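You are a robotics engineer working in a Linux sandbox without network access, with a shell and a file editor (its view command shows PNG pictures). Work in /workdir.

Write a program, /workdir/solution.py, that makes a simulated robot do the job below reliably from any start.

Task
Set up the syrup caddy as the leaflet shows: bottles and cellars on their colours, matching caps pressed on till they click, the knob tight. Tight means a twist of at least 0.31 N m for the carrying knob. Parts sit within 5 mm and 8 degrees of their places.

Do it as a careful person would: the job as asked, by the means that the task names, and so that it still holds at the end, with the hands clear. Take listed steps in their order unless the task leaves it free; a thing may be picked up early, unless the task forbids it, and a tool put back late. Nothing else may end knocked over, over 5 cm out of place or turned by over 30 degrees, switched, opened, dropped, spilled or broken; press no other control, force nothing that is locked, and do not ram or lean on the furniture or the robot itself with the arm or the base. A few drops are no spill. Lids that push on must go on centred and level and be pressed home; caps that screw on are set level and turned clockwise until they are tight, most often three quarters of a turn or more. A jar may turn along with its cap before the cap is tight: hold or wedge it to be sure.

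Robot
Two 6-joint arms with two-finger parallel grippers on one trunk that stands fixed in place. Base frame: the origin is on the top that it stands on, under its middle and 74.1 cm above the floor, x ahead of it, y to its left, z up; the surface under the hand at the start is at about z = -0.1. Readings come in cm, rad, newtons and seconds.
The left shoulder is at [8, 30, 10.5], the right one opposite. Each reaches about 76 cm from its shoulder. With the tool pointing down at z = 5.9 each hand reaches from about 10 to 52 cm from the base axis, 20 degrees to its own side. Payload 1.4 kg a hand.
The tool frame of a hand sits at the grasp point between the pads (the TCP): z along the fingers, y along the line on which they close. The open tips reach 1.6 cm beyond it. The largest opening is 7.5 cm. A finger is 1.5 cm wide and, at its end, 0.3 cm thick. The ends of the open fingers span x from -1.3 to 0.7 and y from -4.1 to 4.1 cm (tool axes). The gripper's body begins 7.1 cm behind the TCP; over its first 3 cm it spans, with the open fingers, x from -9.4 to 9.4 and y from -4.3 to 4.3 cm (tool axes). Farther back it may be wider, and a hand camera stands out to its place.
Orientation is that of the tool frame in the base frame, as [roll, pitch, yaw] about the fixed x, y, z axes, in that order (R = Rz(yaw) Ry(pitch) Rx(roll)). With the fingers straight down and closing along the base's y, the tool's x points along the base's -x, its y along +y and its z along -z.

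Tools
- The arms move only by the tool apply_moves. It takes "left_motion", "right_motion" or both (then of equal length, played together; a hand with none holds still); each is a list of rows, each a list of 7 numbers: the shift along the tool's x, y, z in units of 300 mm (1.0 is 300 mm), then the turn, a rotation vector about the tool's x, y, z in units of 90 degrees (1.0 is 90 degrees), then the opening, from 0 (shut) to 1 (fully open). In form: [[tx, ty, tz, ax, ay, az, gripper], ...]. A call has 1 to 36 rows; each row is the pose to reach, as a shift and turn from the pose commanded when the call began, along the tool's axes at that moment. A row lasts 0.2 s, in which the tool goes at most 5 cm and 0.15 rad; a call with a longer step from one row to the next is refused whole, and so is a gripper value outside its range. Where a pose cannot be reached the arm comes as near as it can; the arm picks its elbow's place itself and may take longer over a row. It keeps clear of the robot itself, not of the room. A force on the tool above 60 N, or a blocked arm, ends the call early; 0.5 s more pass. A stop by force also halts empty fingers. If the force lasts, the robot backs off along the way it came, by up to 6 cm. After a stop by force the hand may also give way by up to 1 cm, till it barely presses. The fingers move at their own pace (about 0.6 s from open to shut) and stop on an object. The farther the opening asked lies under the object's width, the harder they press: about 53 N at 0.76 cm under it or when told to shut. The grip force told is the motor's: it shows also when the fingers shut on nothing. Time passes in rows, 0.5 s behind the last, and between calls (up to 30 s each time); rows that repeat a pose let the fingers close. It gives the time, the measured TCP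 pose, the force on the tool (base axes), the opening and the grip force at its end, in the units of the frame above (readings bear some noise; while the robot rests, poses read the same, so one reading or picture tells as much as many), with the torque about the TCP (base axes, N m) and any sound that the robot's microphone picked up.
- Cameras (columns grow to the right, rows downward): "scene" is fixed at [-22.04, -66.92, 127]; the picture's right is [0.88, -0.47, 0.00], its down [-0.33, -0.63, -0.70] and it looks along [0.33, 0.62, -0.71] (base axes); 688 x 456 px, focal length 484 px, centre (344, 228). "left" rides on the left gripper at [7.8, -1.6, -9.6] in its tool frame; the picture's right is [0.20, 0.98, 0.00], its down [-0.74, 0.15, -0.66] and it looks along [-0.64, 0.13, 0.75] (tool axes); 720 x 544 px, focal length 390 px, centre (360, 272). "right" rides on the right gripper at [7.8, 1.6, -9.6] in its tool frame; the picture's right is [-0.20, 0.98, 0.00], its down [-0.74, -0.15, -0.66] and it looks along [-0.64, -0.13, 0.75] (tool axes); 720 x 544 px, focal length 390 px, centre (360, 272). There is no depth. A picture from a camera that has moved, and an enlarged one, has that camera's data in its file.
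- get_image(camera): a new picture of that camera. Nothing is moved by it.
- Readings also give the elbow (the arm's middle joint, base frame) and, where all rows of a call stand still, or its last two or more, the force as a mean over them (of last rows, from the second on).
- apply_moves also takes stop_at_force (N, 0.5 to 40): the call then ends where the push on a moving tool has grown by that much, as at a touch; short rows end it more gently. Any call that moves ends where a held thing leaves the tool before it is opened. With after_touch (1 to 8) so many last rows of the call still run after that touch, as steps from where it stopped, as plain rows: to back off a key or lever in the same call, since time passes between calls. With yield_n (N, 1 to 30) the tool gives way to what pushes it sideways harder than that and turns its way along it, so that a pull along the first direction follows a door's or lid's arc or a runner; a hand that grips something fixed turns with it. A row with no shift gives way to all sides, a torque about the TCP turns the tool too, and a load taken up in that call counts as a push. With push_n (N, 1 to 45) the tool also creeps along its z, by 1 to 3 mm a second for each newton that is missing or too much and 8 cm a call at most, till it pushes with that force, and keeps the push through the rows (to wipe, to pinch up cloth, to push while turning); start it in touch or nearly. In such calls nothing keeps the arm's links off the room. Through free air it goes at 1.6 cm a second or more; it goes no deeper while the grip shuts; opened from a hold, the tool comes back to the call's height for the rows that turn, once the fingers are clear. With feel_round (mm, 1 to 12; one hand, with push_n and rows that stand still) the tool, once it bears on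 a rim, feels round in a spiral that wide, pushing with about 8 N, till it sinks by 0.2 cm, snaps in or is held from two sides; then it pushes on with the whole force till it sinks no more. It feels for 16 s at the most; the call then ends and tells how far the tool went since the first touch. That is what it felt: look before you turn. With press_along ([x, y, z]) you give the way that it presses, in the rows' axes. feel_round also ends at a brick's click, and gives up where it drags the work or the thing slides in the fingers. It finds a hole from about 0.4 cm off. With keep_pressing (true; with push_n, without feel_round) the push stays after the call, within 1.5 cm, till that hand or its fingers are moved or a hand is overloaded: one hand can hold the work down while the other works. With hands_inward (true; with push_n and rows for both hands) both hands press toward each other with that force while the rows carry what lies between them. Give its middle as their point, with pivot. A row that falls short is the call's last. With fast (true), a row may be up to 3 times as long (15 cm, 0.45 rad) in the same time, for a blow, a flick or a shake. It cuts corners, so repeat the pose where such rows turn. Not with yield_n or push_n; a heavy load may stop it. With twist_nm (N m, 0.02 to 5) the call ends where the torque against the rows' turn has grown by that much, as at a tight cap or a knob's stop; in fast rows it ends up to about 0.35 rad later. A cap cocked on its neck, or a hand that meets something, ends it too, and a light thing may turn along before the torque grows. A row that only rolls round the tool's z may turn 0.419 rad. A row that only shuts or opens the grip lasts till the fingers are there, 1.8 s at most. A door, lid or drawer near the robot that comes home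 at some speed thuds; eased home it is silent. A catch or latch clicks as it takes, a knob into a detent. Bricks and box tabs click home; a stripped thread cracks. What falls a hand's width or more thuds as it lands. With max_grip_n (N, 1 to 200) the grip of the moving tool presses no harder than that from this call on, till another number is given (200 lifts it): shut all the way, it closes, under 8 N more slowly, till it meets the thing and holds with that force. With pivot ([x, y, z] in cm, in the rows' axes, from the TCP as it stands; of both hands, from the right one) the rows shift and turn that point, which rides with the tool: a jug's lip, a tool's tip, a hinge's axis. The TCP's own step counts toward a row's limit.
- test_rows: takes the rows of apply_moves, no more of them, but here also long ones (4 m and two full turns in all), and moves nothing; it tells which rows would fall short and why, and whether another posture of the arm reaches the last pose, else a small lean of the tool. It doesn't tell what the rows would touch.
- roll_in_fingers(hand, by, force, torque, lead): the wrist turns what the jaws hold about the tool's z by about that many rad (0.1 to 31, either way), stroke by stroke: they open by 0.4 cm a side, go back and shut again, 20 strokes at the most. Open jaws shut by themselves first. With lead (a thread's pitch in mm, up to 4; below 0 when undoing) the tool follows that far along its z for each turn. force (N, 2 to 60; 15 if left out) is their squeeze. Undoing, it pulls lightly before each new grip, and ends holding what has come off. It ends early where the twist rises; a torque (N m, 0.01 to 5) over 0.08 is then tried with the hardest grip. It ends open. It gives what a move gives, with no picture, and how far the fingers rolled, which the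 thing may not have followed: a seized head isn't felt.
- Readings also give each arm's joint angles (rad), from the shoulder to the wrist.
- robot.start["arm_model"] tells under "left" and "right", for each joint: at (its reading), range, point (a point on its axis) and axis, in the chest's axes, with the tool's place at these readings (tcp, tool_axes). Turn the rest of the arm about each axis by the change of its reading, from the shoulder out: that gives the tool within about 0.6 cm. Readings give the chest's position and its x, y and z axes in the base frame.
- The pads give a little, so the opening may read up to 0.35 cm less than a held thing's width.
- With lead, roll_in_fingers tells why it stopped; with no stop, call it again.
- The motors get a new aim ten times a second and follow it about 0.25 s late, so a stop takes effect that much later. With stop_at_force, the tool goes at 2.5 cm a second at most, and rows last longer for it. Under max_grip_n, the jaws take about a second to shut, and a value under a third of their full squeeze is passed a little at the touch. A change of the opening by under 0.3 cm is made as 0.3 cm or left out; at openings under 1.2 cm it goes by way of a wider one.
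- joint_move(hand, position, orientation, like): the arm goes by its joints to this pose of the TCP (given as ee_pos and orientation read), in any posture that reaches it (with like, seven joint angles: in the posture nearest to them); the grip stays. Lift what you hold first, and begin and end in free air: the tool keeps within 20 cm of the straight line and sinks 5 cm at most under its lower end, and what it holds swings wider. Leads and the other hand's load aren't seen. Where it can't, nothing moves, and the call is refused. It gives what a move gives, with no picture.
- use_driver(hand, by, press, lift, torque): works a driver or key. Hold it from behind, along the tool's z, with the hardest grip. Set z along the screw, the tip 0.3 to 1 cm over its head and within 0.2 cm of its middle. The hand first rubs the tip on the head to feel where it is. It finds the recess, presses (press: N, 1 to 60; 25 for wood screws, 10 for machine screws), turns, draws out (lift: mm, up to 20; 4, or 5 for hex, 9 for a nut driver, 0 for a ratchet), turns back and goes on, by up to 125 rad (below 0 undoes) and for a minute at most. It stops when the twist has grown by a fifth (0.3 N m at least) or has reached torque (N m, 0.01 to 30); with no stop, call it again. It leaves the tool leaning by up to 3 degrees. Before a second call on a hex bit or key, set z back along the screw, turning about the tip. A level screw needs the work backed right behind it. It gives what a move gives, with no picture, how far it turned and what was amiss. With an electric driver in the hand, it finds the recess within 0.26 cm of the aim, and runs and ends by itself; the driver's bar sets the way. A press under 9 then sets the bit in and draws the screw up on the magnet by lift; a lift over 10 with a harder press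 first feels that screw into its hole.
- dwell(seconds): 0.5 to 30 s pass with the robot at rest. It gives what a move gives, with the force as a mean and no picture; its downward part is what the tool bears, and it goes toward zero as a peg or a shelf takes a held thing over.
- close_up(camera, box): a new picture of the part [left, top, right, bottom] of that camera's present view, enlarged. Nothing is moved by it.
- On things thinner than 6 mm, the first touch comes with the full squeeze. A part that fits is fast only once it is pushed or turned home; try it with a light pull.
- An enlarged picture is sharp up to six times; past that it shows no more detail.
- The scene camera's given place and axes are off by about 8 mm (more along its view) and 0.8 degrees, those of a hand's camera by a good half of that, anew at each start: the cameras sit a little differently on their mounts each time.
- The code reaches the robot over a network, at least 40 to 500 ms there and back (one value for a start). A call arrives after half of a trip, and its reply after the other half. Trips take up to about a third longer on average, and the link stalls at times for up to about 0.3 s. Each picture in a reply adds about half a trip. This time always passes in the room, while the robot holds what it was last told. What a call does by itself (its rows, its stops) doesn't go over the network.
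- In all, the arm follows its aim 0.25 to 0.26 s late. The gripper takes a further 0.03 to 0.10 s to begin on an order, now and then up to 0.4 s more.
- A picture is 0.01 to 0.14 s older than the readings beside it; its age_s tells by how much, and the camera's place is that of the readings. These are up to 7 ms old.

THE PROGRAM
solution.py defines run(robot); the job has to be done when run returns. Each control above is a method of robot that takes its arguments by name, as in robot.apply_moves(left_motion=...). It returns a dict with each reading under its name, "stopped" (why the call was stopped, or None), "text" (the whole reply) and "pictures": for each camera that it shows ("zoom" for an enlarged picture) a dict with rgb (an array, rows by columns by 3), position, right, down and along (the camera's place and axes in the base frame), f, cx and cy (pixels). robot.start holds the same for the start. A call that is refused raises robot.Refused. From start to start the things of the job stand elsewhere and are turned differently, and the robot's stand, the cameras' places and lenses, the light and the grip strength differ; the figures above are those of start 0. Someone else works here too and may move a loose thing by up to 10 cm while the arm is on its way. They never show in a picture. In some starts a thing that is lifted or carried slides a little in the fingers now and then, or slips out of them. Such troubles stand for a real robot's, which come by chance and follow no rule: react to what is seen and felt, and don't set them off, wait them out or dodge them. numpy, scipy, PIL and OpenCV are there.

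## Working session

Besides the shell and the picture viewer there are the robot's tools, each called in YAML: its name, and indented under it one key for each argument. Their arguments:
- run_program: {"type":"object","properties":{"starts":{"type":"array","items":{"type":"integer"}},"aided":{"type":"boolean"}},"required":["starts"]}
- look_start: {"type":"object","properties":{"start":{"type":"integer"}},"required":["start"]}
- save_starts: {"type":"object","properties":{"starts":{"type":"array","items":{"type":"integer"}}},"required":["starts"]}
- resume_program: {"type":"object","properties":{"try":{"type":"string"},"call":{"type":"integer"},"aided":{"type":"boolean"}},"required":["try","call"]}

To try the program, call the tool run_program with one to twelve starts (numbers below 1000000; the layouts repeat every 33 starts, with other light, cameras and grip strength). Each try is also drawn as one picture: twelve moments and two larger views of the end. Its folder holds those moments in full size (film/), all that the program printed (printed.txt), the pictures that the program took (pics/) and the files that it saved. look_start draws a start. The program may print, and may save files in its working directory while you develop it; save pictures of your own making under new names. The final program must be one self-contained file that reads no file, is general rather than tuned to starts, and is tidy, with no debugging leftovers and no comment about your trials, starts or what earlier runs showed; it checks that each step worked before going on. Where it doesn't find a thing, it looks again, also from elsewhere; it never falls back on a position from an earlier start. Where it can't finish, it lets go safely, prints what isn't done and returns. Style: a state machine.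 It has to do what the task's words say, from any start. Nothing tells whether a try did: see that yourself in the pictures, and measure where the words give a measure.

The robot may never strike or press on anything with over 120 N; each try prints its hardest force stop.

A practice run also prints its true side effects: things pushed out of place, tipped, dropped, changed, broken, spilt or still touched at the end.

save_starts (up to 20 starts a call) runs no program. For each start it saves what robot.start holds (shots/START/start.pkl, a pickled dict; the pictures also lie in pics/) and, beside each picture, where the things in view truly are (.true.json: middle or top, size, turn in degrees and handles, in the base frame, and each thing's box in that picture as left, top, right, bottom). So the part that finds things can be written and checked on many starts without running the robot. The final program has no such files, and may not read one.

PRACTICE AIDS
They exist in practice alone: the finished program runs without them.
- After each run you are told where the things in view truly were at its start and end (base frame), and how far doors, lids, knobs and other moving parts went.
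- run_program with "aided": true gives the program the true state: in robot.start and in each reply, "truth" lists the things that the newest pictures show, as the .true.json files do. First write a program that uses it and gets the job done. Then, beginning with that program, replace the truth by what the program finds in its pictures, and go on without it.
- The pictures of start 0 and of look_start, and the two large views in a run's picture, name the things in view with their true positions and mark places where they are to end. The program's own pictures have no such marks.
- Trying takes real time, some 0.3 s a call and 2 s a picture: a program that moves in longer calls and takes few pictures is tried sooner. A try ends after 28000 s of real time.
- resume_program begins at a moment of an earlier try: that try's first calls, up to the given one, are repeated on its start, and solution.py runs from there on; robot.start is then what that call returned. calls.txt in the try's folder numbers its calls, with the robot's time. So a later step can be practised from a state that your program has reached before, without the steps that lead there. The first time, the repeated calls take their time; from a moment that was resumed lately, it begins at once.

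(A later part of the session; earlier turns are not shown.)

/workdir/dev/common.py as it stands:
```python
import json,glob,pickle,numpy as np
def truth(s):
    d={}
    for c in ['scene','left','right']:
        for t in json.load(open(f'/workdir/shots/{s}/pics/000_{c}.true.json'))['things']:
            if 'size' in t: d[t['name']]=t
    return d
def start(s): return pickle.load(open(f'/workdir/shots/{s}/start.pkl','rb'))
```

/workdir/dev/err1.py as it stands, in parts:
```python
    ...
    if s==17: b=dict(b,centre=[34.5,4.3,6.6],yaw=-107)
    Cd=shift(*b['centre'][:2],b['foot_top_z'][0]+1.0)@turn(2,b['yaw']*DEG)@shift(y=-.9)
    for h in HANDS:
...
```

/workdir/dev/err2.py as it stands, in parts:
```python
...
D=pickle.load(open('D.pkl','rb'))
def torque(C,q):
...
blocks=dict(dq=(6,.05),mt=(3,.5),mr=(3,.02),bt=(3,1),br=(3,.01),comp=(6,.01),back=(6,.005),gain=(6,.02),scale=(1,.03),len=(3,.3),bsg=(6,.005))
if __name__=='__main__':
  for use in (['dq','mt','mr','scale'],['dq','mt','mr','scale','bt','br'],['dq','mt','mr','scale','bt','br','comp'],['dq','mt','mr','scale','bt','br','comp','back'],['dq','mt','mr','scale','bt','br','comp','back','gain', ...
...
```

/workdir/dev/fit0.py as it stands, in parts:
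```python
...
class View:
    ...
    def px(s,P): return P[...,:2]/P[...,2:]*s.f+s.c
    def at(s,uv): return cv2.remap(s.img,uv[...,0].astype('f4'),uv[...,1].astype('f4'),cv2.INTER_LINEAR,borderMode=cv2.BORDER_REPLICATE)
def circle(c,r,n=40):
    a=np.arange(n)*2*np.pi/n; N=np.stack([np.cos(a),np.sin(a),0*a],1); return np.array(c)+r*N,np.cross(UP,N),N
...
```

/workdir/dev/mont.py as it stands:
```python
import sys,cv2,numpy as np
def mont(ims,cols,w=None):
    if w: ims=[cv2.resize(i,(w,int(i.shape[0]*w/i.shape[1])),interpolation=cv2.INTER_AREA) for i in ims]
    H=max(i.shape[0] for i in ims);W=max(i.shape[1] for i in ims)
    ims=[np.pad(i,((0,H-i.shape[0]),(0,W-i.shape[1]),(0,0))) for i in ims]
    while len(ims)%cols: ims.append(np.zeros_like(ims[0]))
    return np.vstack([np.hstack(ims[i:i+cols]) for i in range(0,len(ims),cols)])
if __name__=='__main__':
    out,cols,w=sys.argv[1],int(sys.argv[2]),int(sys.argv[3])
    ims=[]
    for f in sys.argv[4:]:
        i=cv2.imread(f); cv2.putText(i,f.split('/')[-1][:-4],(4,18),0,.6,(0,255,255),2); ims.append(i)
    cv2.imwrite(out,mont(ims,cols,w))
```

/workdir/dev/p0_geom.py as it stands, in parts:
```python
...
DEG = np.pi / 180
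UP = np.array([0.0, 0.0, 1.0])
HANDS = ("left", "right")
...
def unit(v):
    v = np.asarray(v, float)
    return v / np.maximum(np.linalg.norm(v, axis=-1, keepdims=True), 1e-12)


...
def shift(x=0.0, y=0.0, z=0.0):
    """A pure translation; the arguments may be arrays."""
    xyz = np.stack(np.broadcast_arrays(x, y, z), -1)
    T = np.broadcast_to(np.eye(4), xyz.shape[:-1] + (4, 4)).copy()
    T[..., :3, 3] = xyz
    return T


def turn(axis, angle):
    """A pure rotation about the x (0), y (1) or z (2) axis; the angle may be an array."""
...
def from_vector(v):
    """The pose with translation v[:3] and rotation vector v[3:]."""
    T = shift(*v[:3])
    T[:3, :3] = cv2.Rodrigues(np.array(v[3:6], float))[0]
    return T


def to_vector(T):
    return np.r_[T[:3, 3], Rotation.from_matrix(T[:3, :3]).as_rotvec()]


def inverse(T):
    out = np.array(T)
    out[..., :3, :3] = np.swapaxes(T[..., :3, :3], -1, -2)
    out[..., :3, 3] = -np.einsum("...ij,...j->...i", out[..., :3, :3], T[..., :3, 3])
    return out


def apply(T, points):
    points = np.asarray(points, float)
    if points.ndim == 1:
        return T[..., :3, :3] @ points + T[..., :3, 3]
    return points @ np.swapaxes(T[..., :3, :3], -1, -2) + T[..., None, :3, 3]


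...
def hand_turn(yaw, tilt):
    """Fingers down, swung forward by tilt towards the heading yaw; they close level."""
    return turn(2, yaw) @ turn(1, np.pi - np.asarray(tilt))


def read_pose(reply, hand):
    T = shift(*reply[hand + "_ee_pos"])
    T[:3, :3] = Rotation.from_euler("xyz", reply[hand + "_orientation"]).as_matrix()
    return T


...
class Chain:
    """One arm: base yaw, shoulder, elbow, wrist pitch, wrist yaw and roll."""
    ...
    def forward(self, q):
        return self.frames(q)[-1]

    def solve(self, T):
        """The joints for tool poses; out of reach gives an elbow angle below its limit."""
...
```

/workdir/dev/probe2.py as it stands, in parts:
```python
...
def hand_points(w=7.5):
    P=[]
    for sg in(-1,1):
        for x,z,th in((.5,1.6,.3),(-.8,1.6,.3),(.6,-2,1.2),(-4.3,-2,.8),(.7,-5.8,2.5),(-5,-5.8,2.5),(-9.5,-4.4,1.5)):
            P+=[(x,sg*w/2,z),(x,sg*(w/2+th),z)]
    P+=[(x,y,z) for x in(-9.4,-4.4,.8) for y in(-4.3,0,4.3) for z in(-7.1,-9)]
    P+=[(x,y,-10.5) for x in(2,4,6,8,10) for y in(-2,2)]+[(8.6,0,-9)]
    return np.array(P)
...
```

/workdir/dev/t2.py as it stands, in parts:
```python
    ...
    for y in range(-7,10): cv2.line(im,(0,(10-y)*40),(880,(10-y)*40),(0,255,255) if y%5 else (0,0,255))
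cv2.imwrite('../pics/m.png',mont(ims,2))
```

```bash
cd /workdir/dev; cat > mkprobe3.py <<'E'
from err2 import *
from common import *
import copy
use=['dq','mt','mr','bt','br','comp']; sig=np.concatenate([[blocks[u][1]]*blocks[u][0] for u in use])
def un(x):
    p={}; i=0
    for u in use: p[u]=(x*sig)[i:i+blocks[u][0]]; i+=blocks[u][0]
    return p
def camf(d,p,q): return inverse(from_vector(np.r_[p['bt'],p['br']]))
cal={}
for d in D:
    if d['s']!=12: continue
    C=d['C']; tq=torque(C,d['q']); M=d['M'].copy(); M[:,:3,3]*=6/6.2
    def res(x):
        p=un(x); E=inverse(d['Cd']@from_vector(np.r_[p['bt'],p['br']]))@C.forward(d['q']+p['dq']+p['comp']*tq)@d['mount']@from_vector(np.r_[p['mt'],p['mr']])@M
        return np.c_[E[:,:3,3]/.05,Rotation.from_matrix(E[:,:3,:3]).as_rotvec()/(.15*DEG)]
    p=un(least_squares(lambda x:np.r_[res(x).ravel(),x],np.zeros(len(sig)),loss='soft_l1',f_scale=2).x)
    cal[d['h']]=dict(B=d['Cd']@inverse(d['Cd']@from_vector(np.r_[p['bt'],p['br']])),dq=p['dq'],comp=p['comp'],mount=d['mount']@from_vector(np.r_[p['mt'],p['mr']]),m0=d['mount'],C=C,Cd=d['Cd'])
pickle.dump(cal,open('cal12.pkl','wb'))
def cam(h,q): c=cal[h]; return c['B']@c['C'].forward(q+c['dq']+c['comp']*torque(c['C'],q))@c['mount']
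src=open('probe2.py').read(); exec(src[:src.index('def run')]); HP=hand_points()
tr=truth(12); bc=cal['left']['Cd'][:3,3]; rng=np.random.default_rng(0)
def safe(T):
    P=apply(T,HP); d=np.linalg.norm(P[...,:2]-bc[:2],axis=-1); y=P[...,1]-bc[1]
    return ((P[...,2]>np.where(d<6.5,17,np.where(y>10,12.5,np.where(y<-10,10,5))))&(P[...,0]<52+.25*P[...,2])&(P[...,0]>10)).all(-1)
targets=[('left',n,np.array(tr[n]['centre']),w) for n,w in(('apple syrup bottle',12),('red pour cap',5.5),('small salt cellar',9),('small pepper cellar',9))]
targets+=[('left','tip',bc+[0,0,12.5],5),('left','slot',apply(cal['left']['Cd'],[0,7.5,.5]),8),('right','slot',apply(cal['left']['Cd'],[0,7.5,.5]),8),('right','base',bc,18)]
targets+=[('right',n,np.array(tr[n]['centre']),w) for n,w in(('short spacer',5),('long spacer',8),('carrying knob',6),('hotcake sign',10),('guide plate',18))]+[('right','hub',np.array(tr['guide plate']['centre'])+[0,0,.5],5)]
plan=[]; last={}
for h,n,c,w in targets:
    C=cal[h]['C']; side=1 if h=='left' else -1
    if h not in last:
        last[h]=C.solve(shift(36,30*side,24)@hand_turn(0,30*DEG)); plan.append((h,last[h],None,'home'))
    q=rng.uniform([-1.4,-.8,.5,-.5,-1,-2],[1.4,1.2,2.6,1.5,1,2],(250000,6)); K=cam(h,q); p=apply(inverse(K),c)
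    ok=(p[:,2]>10)&(p[:,2]<34)&(np.abs(p[:,0]/p[:,2])<.5)&(p[:,1]/p[:,2]+w/2/p[:,2]<-.02)&(p[:,1]/p[:,2]-w/2/p[:,2]>-.68)
    q,K,p=q[ok],K[ok],p[ok]; ok=safe(C.forward(q)); q,K,p=q[ok],K[ok],p[ok]
    el=np.degrees(np.arccos(unit(K[:,:3,3]-c)[:,2]))
    for want in(10,38,70):
        for i in np.argsort(np.abs(el-want)/5+p[:,2]/5)[:300]:
            if safe(C.forward(np.linspace(last[h],q[i],30))).all() and np.abs(q[i]-last[h]).max()<3:
                uv=p[i,:2]/p[i,2]*389.6+[360,272]; r=max(46,w/2/p[i,2]*389.6*1.15); box=[uv[0]-r*1.32,uv[1]-r,uv[0]+r*1.32,uv[1]+r]
                plan.append((h,q[i],[int(np.clip(b,0,m)) for b,m in zip(box,(720,544,720,544))],n)); last[h]=q[i]; print(n,round(el[i]),p[i,2].round(),end='; '); break
    if n in('slot',) and h=='left': plan.append((h,C.solve(shift(36,30,24)@hand_turn(0,30*DEG)),None,'home')); print('homesafe',safe(C.forward(np.linspace(last[h],plan[-1][1],30))).all())
open('probe3_data.py','w').write('PLAN='+repr([(h,q.round(4).tolist(),b,n) for h,q,b,n in plan])+'\n')
E
python3 mkprobe3.py; cat > probe3.py <<'E'
import pickle
def run(robot):
    st=robot.start; C={h:Chain(st,h) for h in HANDS}; cmd={h:read_pose(st,h) for h in HANDS}; log=[]; fine=[]
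    def path(h,G):
        q0,q1=C[h].solve(cmd[h]),C[h].solve(G); n=1
        while True:
            Ts=C[h].forward(np.linspace(q0,q1,n+1)); D=np.array([to_vector(d) for d in inverse(Ts[:-1])@Ts[1:]])
            if np.linalg.norm(D[:,:3],axis=1).max()<4.5 and np.linalg.norm(D[:,3:],axis=1).max()<.145: return Ts[1:]
            n+=1
    def play(h,Ts,**kw):
        for k in range(0,len(Ts),36):
            rows=[[*map(float,to_vector(inverse(cmd[h])@T)/np.r_[[30]*3,[np.pi/2]*3]),1] for T in Ts[k:k+36]]
            r=robot.apply_moves(**{h+'_motion':rows},**kw); cmd[h]=Ts[k:k+36][-1]
        return r
    for h,q,box,n in PLAN:
        r=play(h,path(h,C[h].forward(q)))
        if box:
            g=robot.close_up(camera=h,box=box)['pictures']['zoom']; log.append((h,n,dict(g,rgb=cv2.imencode('.png',g['rgb'])[1])))
    pickle.dump(log,open('parts.pkl','wb'))
    h='left'; G=shift(34,20,20)@hand_turn(-.3,.35)
    def show(tag,r):
        M=read_pose(r,h); print(tag,'t',r['t'],'read-G mm',((M[:3,3]-G[:3,3])*10).round(1),'cmd-read deg',((C[h].solve(cmd[h])-C[h].solve(M))/DEG).round(2),'F',r[h+'_force'])
    play(h,path(h,shift(z=3)@G))
    r=robot.joint_move(hand=h,position=G[:3,3].tolist(),orientation=Rotation.from_matrix(G[:3,:3]).as_euler('xyz').tolist()); cmd[h]=G; show('joint_move',r)
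    show('dwell',robot.dwell(seconds=3))
    for ax in range(3):
        for v in(.1,.2,.3,.5,.4,.3,.2,0): show(f'{"xyz"[ax]}{v}',play(h,[shift(*np.eye(3)[ax]*v)@G]))
    for k in range(3):
        show('down',play(h,[shift(z=z)@G for z in(1,2,1,.4,0)]))
    for k in range(3):
        play(h,[shift(*np.random.uniform(-1,1,3))@G]); q=C[h].solve(G)
        show('dither',play(h,[C[h].forward(q+a*DEG*np.array([1,-1,1,1,1,1])) for a in(1,-.8,.6,-.45,.3,-.2,.1,0)]))
E
cat p0_geom.py probe3_data.py probe3.py > ../solution.py
```

```text
apple syrup bottle 11 23.0; apple syrup bottle 39 20.0; apple syrup bottle 61 23.0; red pour cap 11 24.0; red pour cap 39 22.0; red pour cap 63 26.0; small salt cellar 7 22.0; small salt cellar 40 21.0; small salt cellar 61 21.0; small pepper cellar 9 25.0; small pepper cellar 38 20.0; small pepper cellar 66 29.0; tip 11 21.0; tip 40 16.0; tip 68 16.0; slot 10 29.0; slot 37 24.0; slot 68 29.0; homesafe True
slot 9 17.0; slot 35 15.0; slot 67 32.0; base 8 28.0; base 37 30.0; base 69 30.0; short spacer 12 20.0; short spacer 37 19.0; short spacer 68 26.0; long spacer 10 21.0; long spacer 39 19.0; long spacer 62 23.0; carrying knob 11 24.0; carrying knob 41 16.0; carrying knob 62 20.0; hotcake sign 9 22.0; hotcake sign 36 18.0; hotcake sign 57 20.0; guide plate 16 29.0; guide plate 41 29.0; guide plate 70 33.0; hub 12 18.0; hub 37 18.0; hub 70 21.0; 
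```

run_program:
  starts: [12]

```text
start 12: the program ran to its end; ended at 178 s after 123 calls; force stops 0; side effects: none; picture: runs/007_start12/film.png
truly, at the start (base frame, cm): syrup caddy base middle [30.6, 4.5, 7.2], turned -90.0 degrees; maple syrup bottle middle [48.2, 21.4, 5.1], turned -92.0 degrees; cherry syrup bottle middle [48.7, 35.4, 5.1], turned -92.0 degrees; blueberry syrup bottle middle [48.5, 28.4, 5.1], turned -92.0 degrees; apple syrup bottle middle [28.0, 24.8, 5.1], turned -137.0 degrees; small salt cellar middle [31.0, 31.1, 4.0], turned -76.0 degrees; small pepper cellar middle [28.5, 37.7, 4.0], turned 67.0 degrees; guide plate middle [44.6, -20.5, 2.8], turned -92.0 degrees; short spacer middle [28.9, -14.1, 1.6], turned -176.0 degrees; long spacer middle [26.6, -18.3, 3.4], turned -17.0 degrees; hotcake sign middle [27.2, -24.5, 4.1], turned -92.0 degrees; yellow pour cap middle [36.7, 35.8, 2.0], turned -92.0 degrees; red pour cap middle [34.9, 22.6, 2.0], turned 39.0 degrees; blue pour cap middle [36.5, 28.8, 2.0], turned -92.0 degrees; green pour cap middle [42.3, 24.6, 2.0], turned -92.0 degrees; carrying knob middle [33.1, -26.7, 2.3], turned -92.0 degrees
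truly, at the end (base frame, cm): syrup caddy base middle [30.6, 4.5, 7.2], turned -90.0 degrees; maple syrup bottle middle [48.2, 21.4, 5.1], turned -92.0 degrees; cherry syrup bottle middle [48.7, 35.4, 5.1], turned -92.0 degrees; blueberry syrup bottle middle [48.5, 28.4, 5.1], turned -92.0 degrees; apple syrup bottle middle [28.0, 24.8, 5.1], turned -137.0 degrees; small salt cellar middle [31.0, 31.1, 4.0], turned -76.0 degrees; small pepper cellar middle [28.5, 37.7, 4.0], turned 67.0 degrees; guide plate middle [44.6, -20.5, 2.8], turned -92.0 degrees; hotcake sign middle [27.2, -24.5, 4.1], turned -92.0 degrees; yellow pour cap middle [36.7, 35.8, 2.0], turned -92.0 degrees; red pour cap middle [34.9, 22.6, 2.0], turned 39.0 degrees; blue pour cap middle [36.5, 28.8, 2.0], turned -92.0 degrees; green pour cap middle [42.3, 24.6, 2.0], turned -92.0 degrees; carrying knob middle [33.1, -26.7, 2.3], turned -92.0 degrees; brown drying tray middle [37.8, -20.3, 0.7], turned -92.0 degrees; grey drying tray middle [39.5, 28.7, 0.5], turned -92.0 degrees
 mm [-0.1 -0.1 -1.5] cmd-read deg [-0.03 -0.05 -0.28  0.16 -0.08  0.05] F [2.1, -0.6, 1.0]
y0.1 t 151.0 read-G mm [-0.1  0.3 -1.2] cmd-read deg [ 0.09 -0.12 -0.14  0.09  0.    0.27] F [-0.3, -0.5, 1.3]
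y0.2 t 151.8 read-G mm [-0.2  1.3 -1.4] cmd-read deg [ 0.1  -0.08 -0.22  0.13  0.    0.28] F [0.3, 0.4, -0.3]
y0.3 t 152.7 read-G mm [-0.2  1.3 -1.4] cmd-read deg [ 0.29 -0.15 -0.15  0.13  0.07  0.46] F [0.0, 0.6, 0.8]
y0.5 t 153.6 read-G mm [ 0.9  4.3 -1. ] cmd-read deg [ 0.1  -0.23 -0.01  0.17  0.14  0.33] F [0.7, 0.0, 0.5]
y0.4 t 154.4 read-G mm [ 1.1  3.9 -1. ] cmd-read deg [ 0.01 -0.23 -0.01  0.17  0.18  0.25] F [0.2, -0.3, -0.6]
y0.3 t 155.3 read-G mm [ 0.7  3.6 -1.1] cmd-read deg [-0.1  -0.09 -0.16  0.19  0.12  0.09] F [0.4, -0.8, 0.3]
y0.2 t 156.1 read-G mm [ 0.6  3.2 -1.1] cmd-read deg [-0.25 -0.02 -0.23  0.19  0.   -0.05] F [0.9, -0.7, 0.0]
y0 t 157.0 read-G mm [ 0.   1.1 -0.8] cmd-read deg [-0.26  0.08 -0.26  0.13 -0.11 -0.06] F [-0.9, 0.2, -0.4]
z0.1 t 157.8 read-G mm [1.2 0.7 0.3] cmd-read deg [-0.26  0.07 -0.28  0.44 -0.14 -0.17] F [-1.2, 0.6, -0.4]
z0.2 t 158.7 read-G mm [0.3 0.  0.4] cmd-read deg [-0.07  0.16 -0.55  0.51 -0.08  0.01] F [-0.8, 0.8, -0.5]
z0.3 t 159.5 read-G mm [0.3 0.  1.6] cmd-read deg [-0.07  0.14 -0.49  0.47 -0.08  0.01] F [-1.6, -0.2, 0.1]
z0.5 t 160.4 read-G mm [0.2 0.1 4.5] cmd-read deg [-0.08  0.22 -0.38  0.39 -0.08  0.  ] F [-0.9, 1.1, -1.5]
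z0.4 t 161.2 read-G mm [0.2 0.2 4.4] cmd-read deg [-0.09  0.28 -0.24  0.31 -0.08 -0.02] F [-0.1, 0.2, 0.4]
z0.3 t 162.1 read-G mm [0.3 0.4 3.6] cmd-read deg [-0.14  0.15 -0.04  0.13 -0.1  -0.06] F [0.3, 0.2, 0.4]
z0.2 t 162.9 read-G mm [0.  0.1 2.7] cmd-read deg [-0.06  0.13  0.01  0.04 -0.08  0.01] F [0.3, 1.1, -0.1]
z0 t 163.7 read-G mm [-0.1  0.2  0.1] cmd-read deg [-0.08 -0.02  0.05 -0.09 -0.09 -0.  ] F [0.8, -0.6, 0.5]
down t 165.4 read-G mm [ 1.   0.5 -0.7] cmd-read deg [-0.21 -0.28  0.14 -0.02 -0.1  -0.01] F [0.5, -0.3, 0.7]
down t 167.1 read-G mm [ 0.8  0.2 -0.6] cmd-read deg [-0.14 -0.27  0.15 -0.05 -0.08  0.05] F [1.3, -0.9, 1.2]
down t 168.8 read-G mm [ 0.8  0.7 -0.6] cmd-read deg [-0.29 -0.12 -0.02  0.09 -0.2   0.02] F [0.3, -0.1, 0.8]
dither t 172.0 read-G mm [-0.5  0.4 -2.2] cmd-read deg [-0.11  0.06 -0.54  0.26 -0.17 -0.18] F [0.3, -0.3, -0.8]
dither t 175.1 read-G mm [-1.2  1.2 -2.2] cmd-read deg [-0.13  0.41 -0.92  0.45 -0.05 -0.21] F [0.3, -0.4, -0.3]
dither t 178.2 read-G mm [-0.1 -0.7 -1. ] cmd-read deg [ 0.09  0.09 -0.34  0.31 -0.07  0.05] F [-0.4, -0.3, -0.6]
```

```bash
cd /workdir; head -11 runs/007_start12/printed.txt; python3 dev/mont.py pics/m.png 6 330 $(ls runs/007_start12/pics/*_zoom.png | head -24); python3 dev/mont.py pics/m2.png 6 330 $(ls runs/007_start12/pics/*_zoom.png | tail -18)
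```

```text
joint_move t 139.6 read-G mm [ 0.4 -0.2 -0.2] cmd-read deg [-0.04 -0.24  0.22 -0.15 -0.04  0.15] F [1.3, 0.2, 1.9]
dwell t 143.3 read-G mm [ 0.3 -0.4 -0.3] cmd-read deg [ 0.01 -0.23  0.19 -0.12 -0.03  0.19] F [0.2, 0.3, 1.0]
x0.1 t 144.1 read-G mm [ 0.5  0.  -0.3] cmd-read deg [-0.01 -0.04 -0.   -0.13 -0.04  0.17] F [0.4, -0.1, 0.1]
x0.2 t 145.1 read-G mm [ 1.4 -0.1 -0.1] cmd-read deg [ 0.02  0.07 -0.08 -0.04 -0.02  0.2 ] F [-0.7, -0.3, 0.1]
x0.3 t 145.9 read-G mm [ 1.4 -0.1 -0.1] cmd-read deg [ 0.08  0.27 -0.28 -0.05  0.    0.26] F [0.3, 0.3, -0.5]
x0.5 t 146.8 read-G mm [ 1.9  0.1 -0.6] cmd-read deg [ 0.15  0.52 -0.62 -0.06  0.06  0.43] F [-0.8, 0.1, -0.7]
x0.4 t 147.6 read-G mm [ 1.9  0.1 -0.6] cmd-read deg [ 0.08  0.31 -0.42 -0.06  0.04  0.37] F [-0.8, 0.3, -0.4]
x0.3 t 148.4 read-G mm [ 1.8  0.  -0.6] cmd-read deg [ 0.03  0.12 -0.23 -0.06 -0.02  0.22] F [-0.8, 0.4, -1.0]
x0.2 t 149.3 read-G mm [ 1.9 -0.1 -0.7] cmd-read deg [-0.02  0.01 -0.16  0.1  -0.03  0.17] F [-0.8, 0.2, -1.0]
x0 t 150.2 read-G mm [-0.1 -0.1 -1.5] cmd-read deg [-0.03 -0.05 -0.28  0.16 -0.08  0.05] F [2.1, -0.6, 1.0]
y0.1 t 151.0 read-G mm [-0.1  0.3 -1.2] cmd-read deg [ 0.09 -0.12 -0.14  0.09  0.    0.27] F [-0.3, -0.5, 1.3]
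```

View /workdir/pics/m.png

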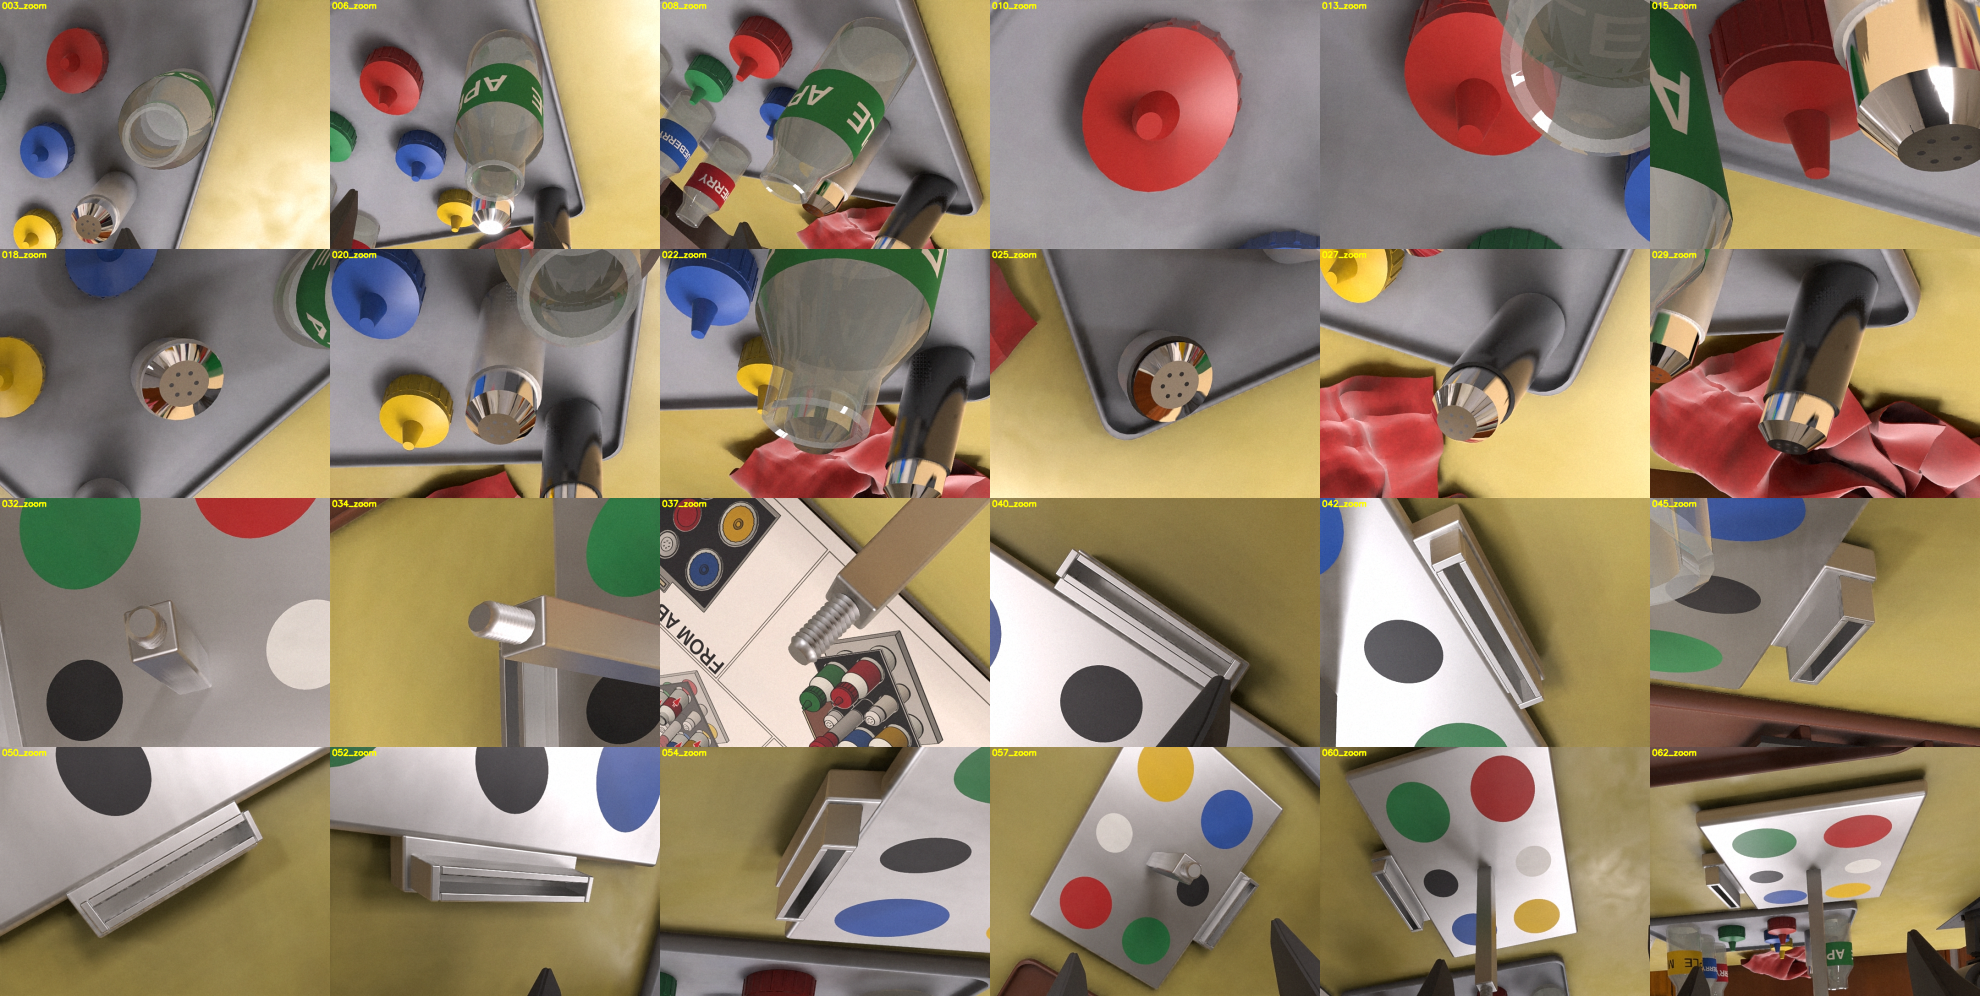

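View /workdir/pics/m2.png

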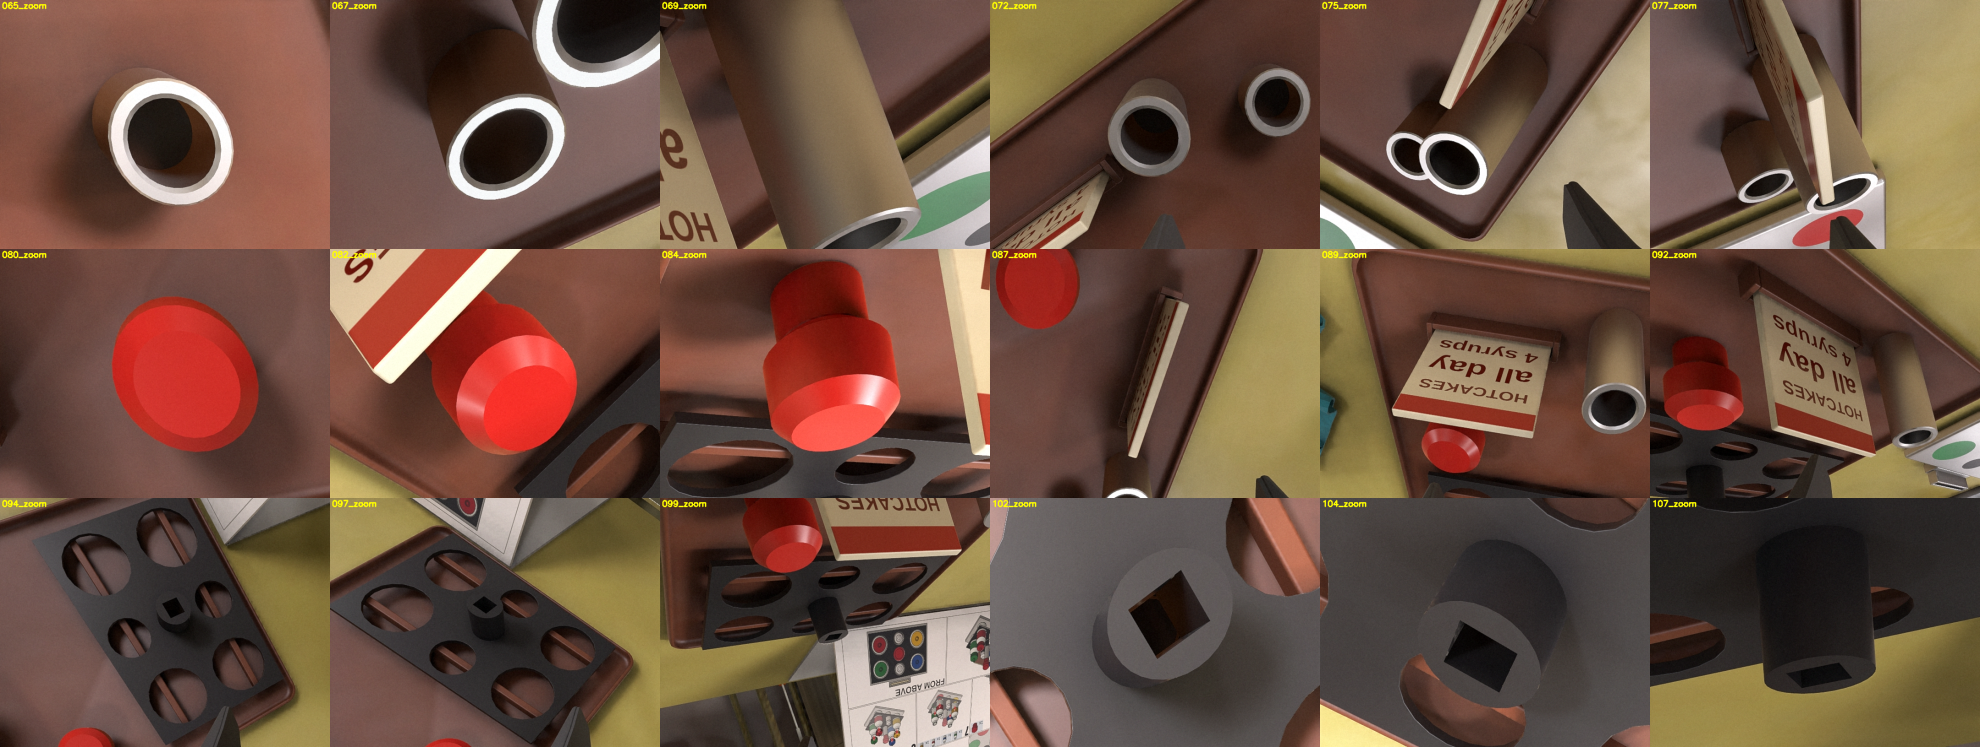

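```bash
cd /workdir/dev; cat > prof.py <<'E'
from err2 import torque
from fit0 import *
from common import *
from mont import mont
cal=pickle.load(open('cal12.pkl','rb')); tr=truth(12)
V=[]
for h,n,p in pickle.load(open('../runs/007_start12/parts.pkl','rb')):
    v=View(p); c=cal[h]; q=c['C'].solve(v.T@inverse(c['m0']))[None]
    v.T=(c['B']@c['C'].forward(q+c['dq']+c['comp']*torque(c['C'],q))@c['mount'])[0]; V.append(v)
def sheet(v,F,xr,yr,ppc,gam=1,step=.5):
    X,Y=np.meshgrid(np.arange(xr[0],xr[1],1/ppc),np.arange(yr[1],yr[0],-1/ppc))
    im=v.at(v.px(apply(inverse(v.T)@F,np.stack([X,Y,0*X],-1)))); im=(255*(im/255)**gam).astype('u1')[:,:,::-1].copy()
    for x in np.arange(np.ceil(xr[0]/step)*step,xr[1],step):
        for y in np.arange(np.ceil(yr[0]/step)*step,yr[1],step):
            cv2.circle(im,(int(round((x-xr[0])*ppc)),int(round((yr[1]-y)*ppc))),2 if x%1==0 and y%1==0 else 1,(0,255,255) if x and y else (255,0,255),-1)
    for y in range(int(np.ceil(yr[0])),int(yr[1])+1): cv2.putText(im,str(y),(2,int((yr[1]-y)*ppc)),0,.5,(255,255,0),1)
    return im
def side(i,foot,xr,yr,ppc,gam=1):
    v=V[i]; d=unit((foot-v.T[:3,3])*[1,1,0]); F=shift(*foot); F[:3,:3]=np.array([np.cross(d,UP),UP,-d]).T
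    return sheet(v,F,xr,yr,ppc,gam)
def foot(n): return np.r_[tr[n]['centre'][:2],tr[n]['foot_top_z'][0]]
if __name__=='__main__':
    a=[side(2,foot('apple syrup bottle'),(-3,3),(-1.2,10.8),70),side(11,foot('small pepper cellar'),(-2.1,2.1),(-.8,8.2),93,.7),
       np.vstack([side(5,foot('red pour cap'),(-2.5,2.5),(-.6,3.6),100),side(32,foot('carrying knob'),(-2.5,2.5),(0,4.2),100)]),
       np.vstack([side(14,cal['left']['Cd'][:3,3],(-2.5,2.5),(11.2,14),100),side(41,foot('guide plate'),(-2.5,2.5),(-1,4),100,.5)])]
    H=max(x.shape[0] for x in a); cv2.imwrite('../pics/m.png',np.hstack([np.pad(x,((0,H-x.shape[0]),(0,4),(0,0))) for x in a]))
E
python3 prof.py
```

```text
(no output)
```

View /workdir/pics/m.png

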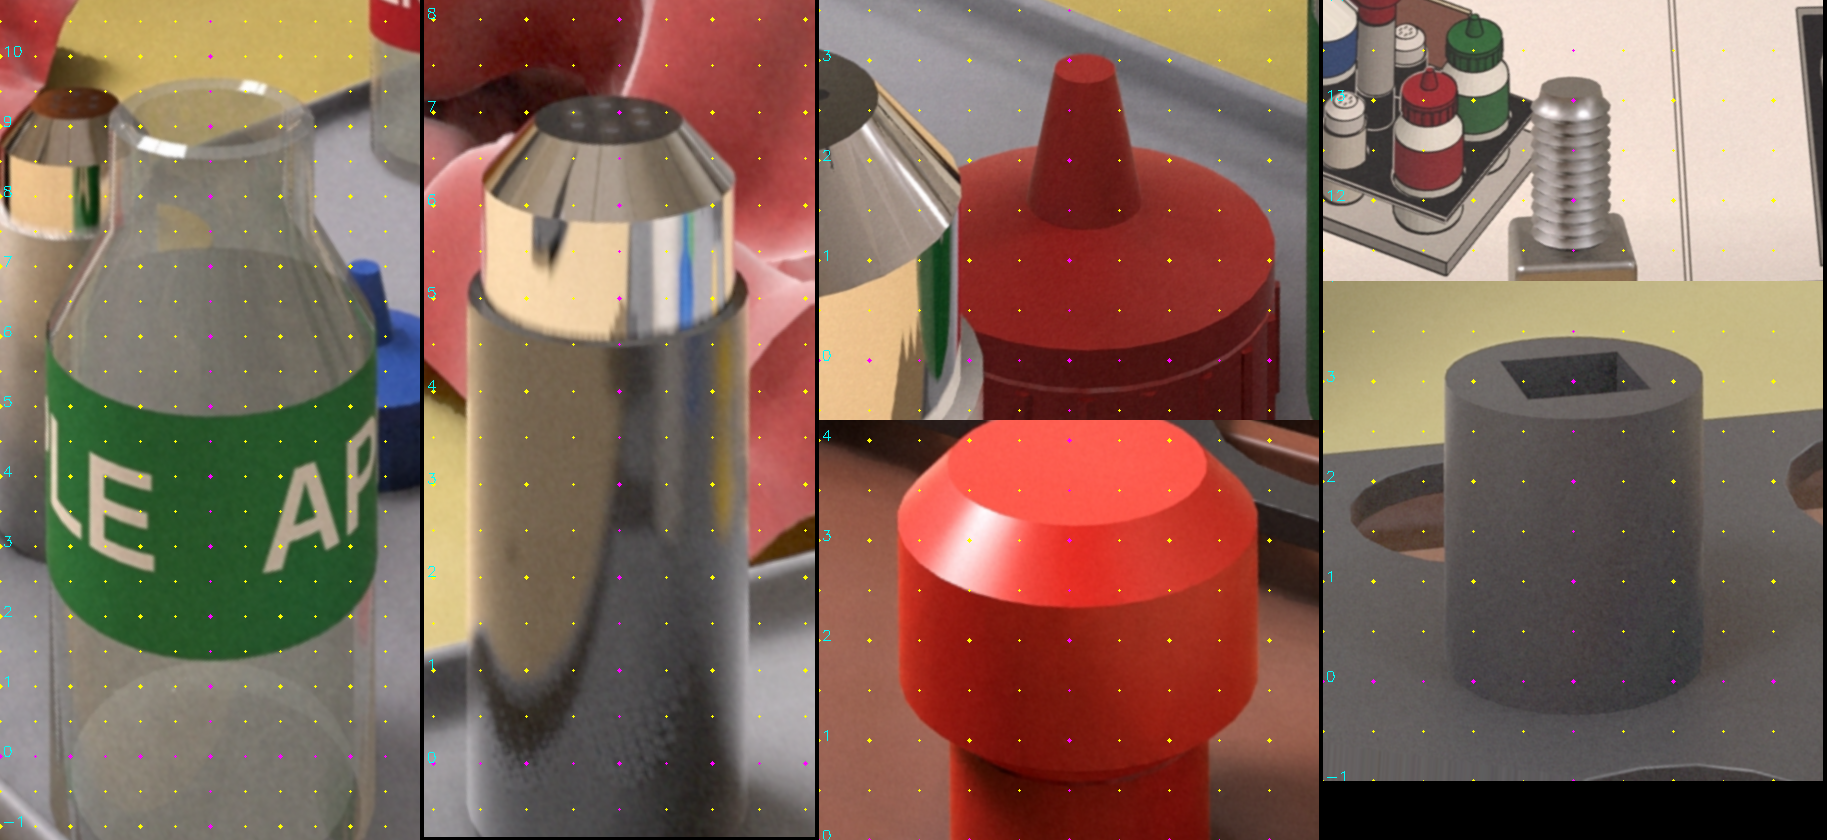

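```bash
cd /workdir/dev; cat > prof2.py <<'E'
from prof import *
def top(i,n,z,xr,yr,ppc,gam=1): return sheet(V[i],shift(*foot(n))@shift(z=z-.17)@turn(2,tr[n]['yaw']*DEG),xr,yr,ppc,gam)
import fit0
Cd=cal['right']['Cd']
a=top(36,'guide plate',.3,(-10,10),(-7,7),45,.6)
b=np.vstack([top(24,'short spacer',2.6,(-1.6,1.6),(-1.6,1.6),100),top(39,'guide plate',3.2,(-1.6,1.6),(-1.6,1.6),100,.6)])
c=sheet(V[34],shift(*foot('hotcake sign'))@turn(2,-92*DEG)@shift(y=-.2,z=-.17)@turn(0,np.pi/2),(-4,4),(-.5,8.5),70)
d=sheet(V[18],Cd@shift(z=1.8),(-4.5,4.5),(6,9.5),100)
e=sheet(V[19],Cd@shift(z=1.8),(-4.5,4.5),(6,9.5),100)
def hs(a): H=max(x.shape[0] for x in a); return np.hstack([np.pad(x,((0,H-x.shape[0]),(0,4),(0,0))) for x in a])
cv2.imwrite('../pics/m.png',mont([hs([a,b,c]),hs([d,e])],1)[:1000])
E
python3 prof2.py
```

```text
(no output)
```

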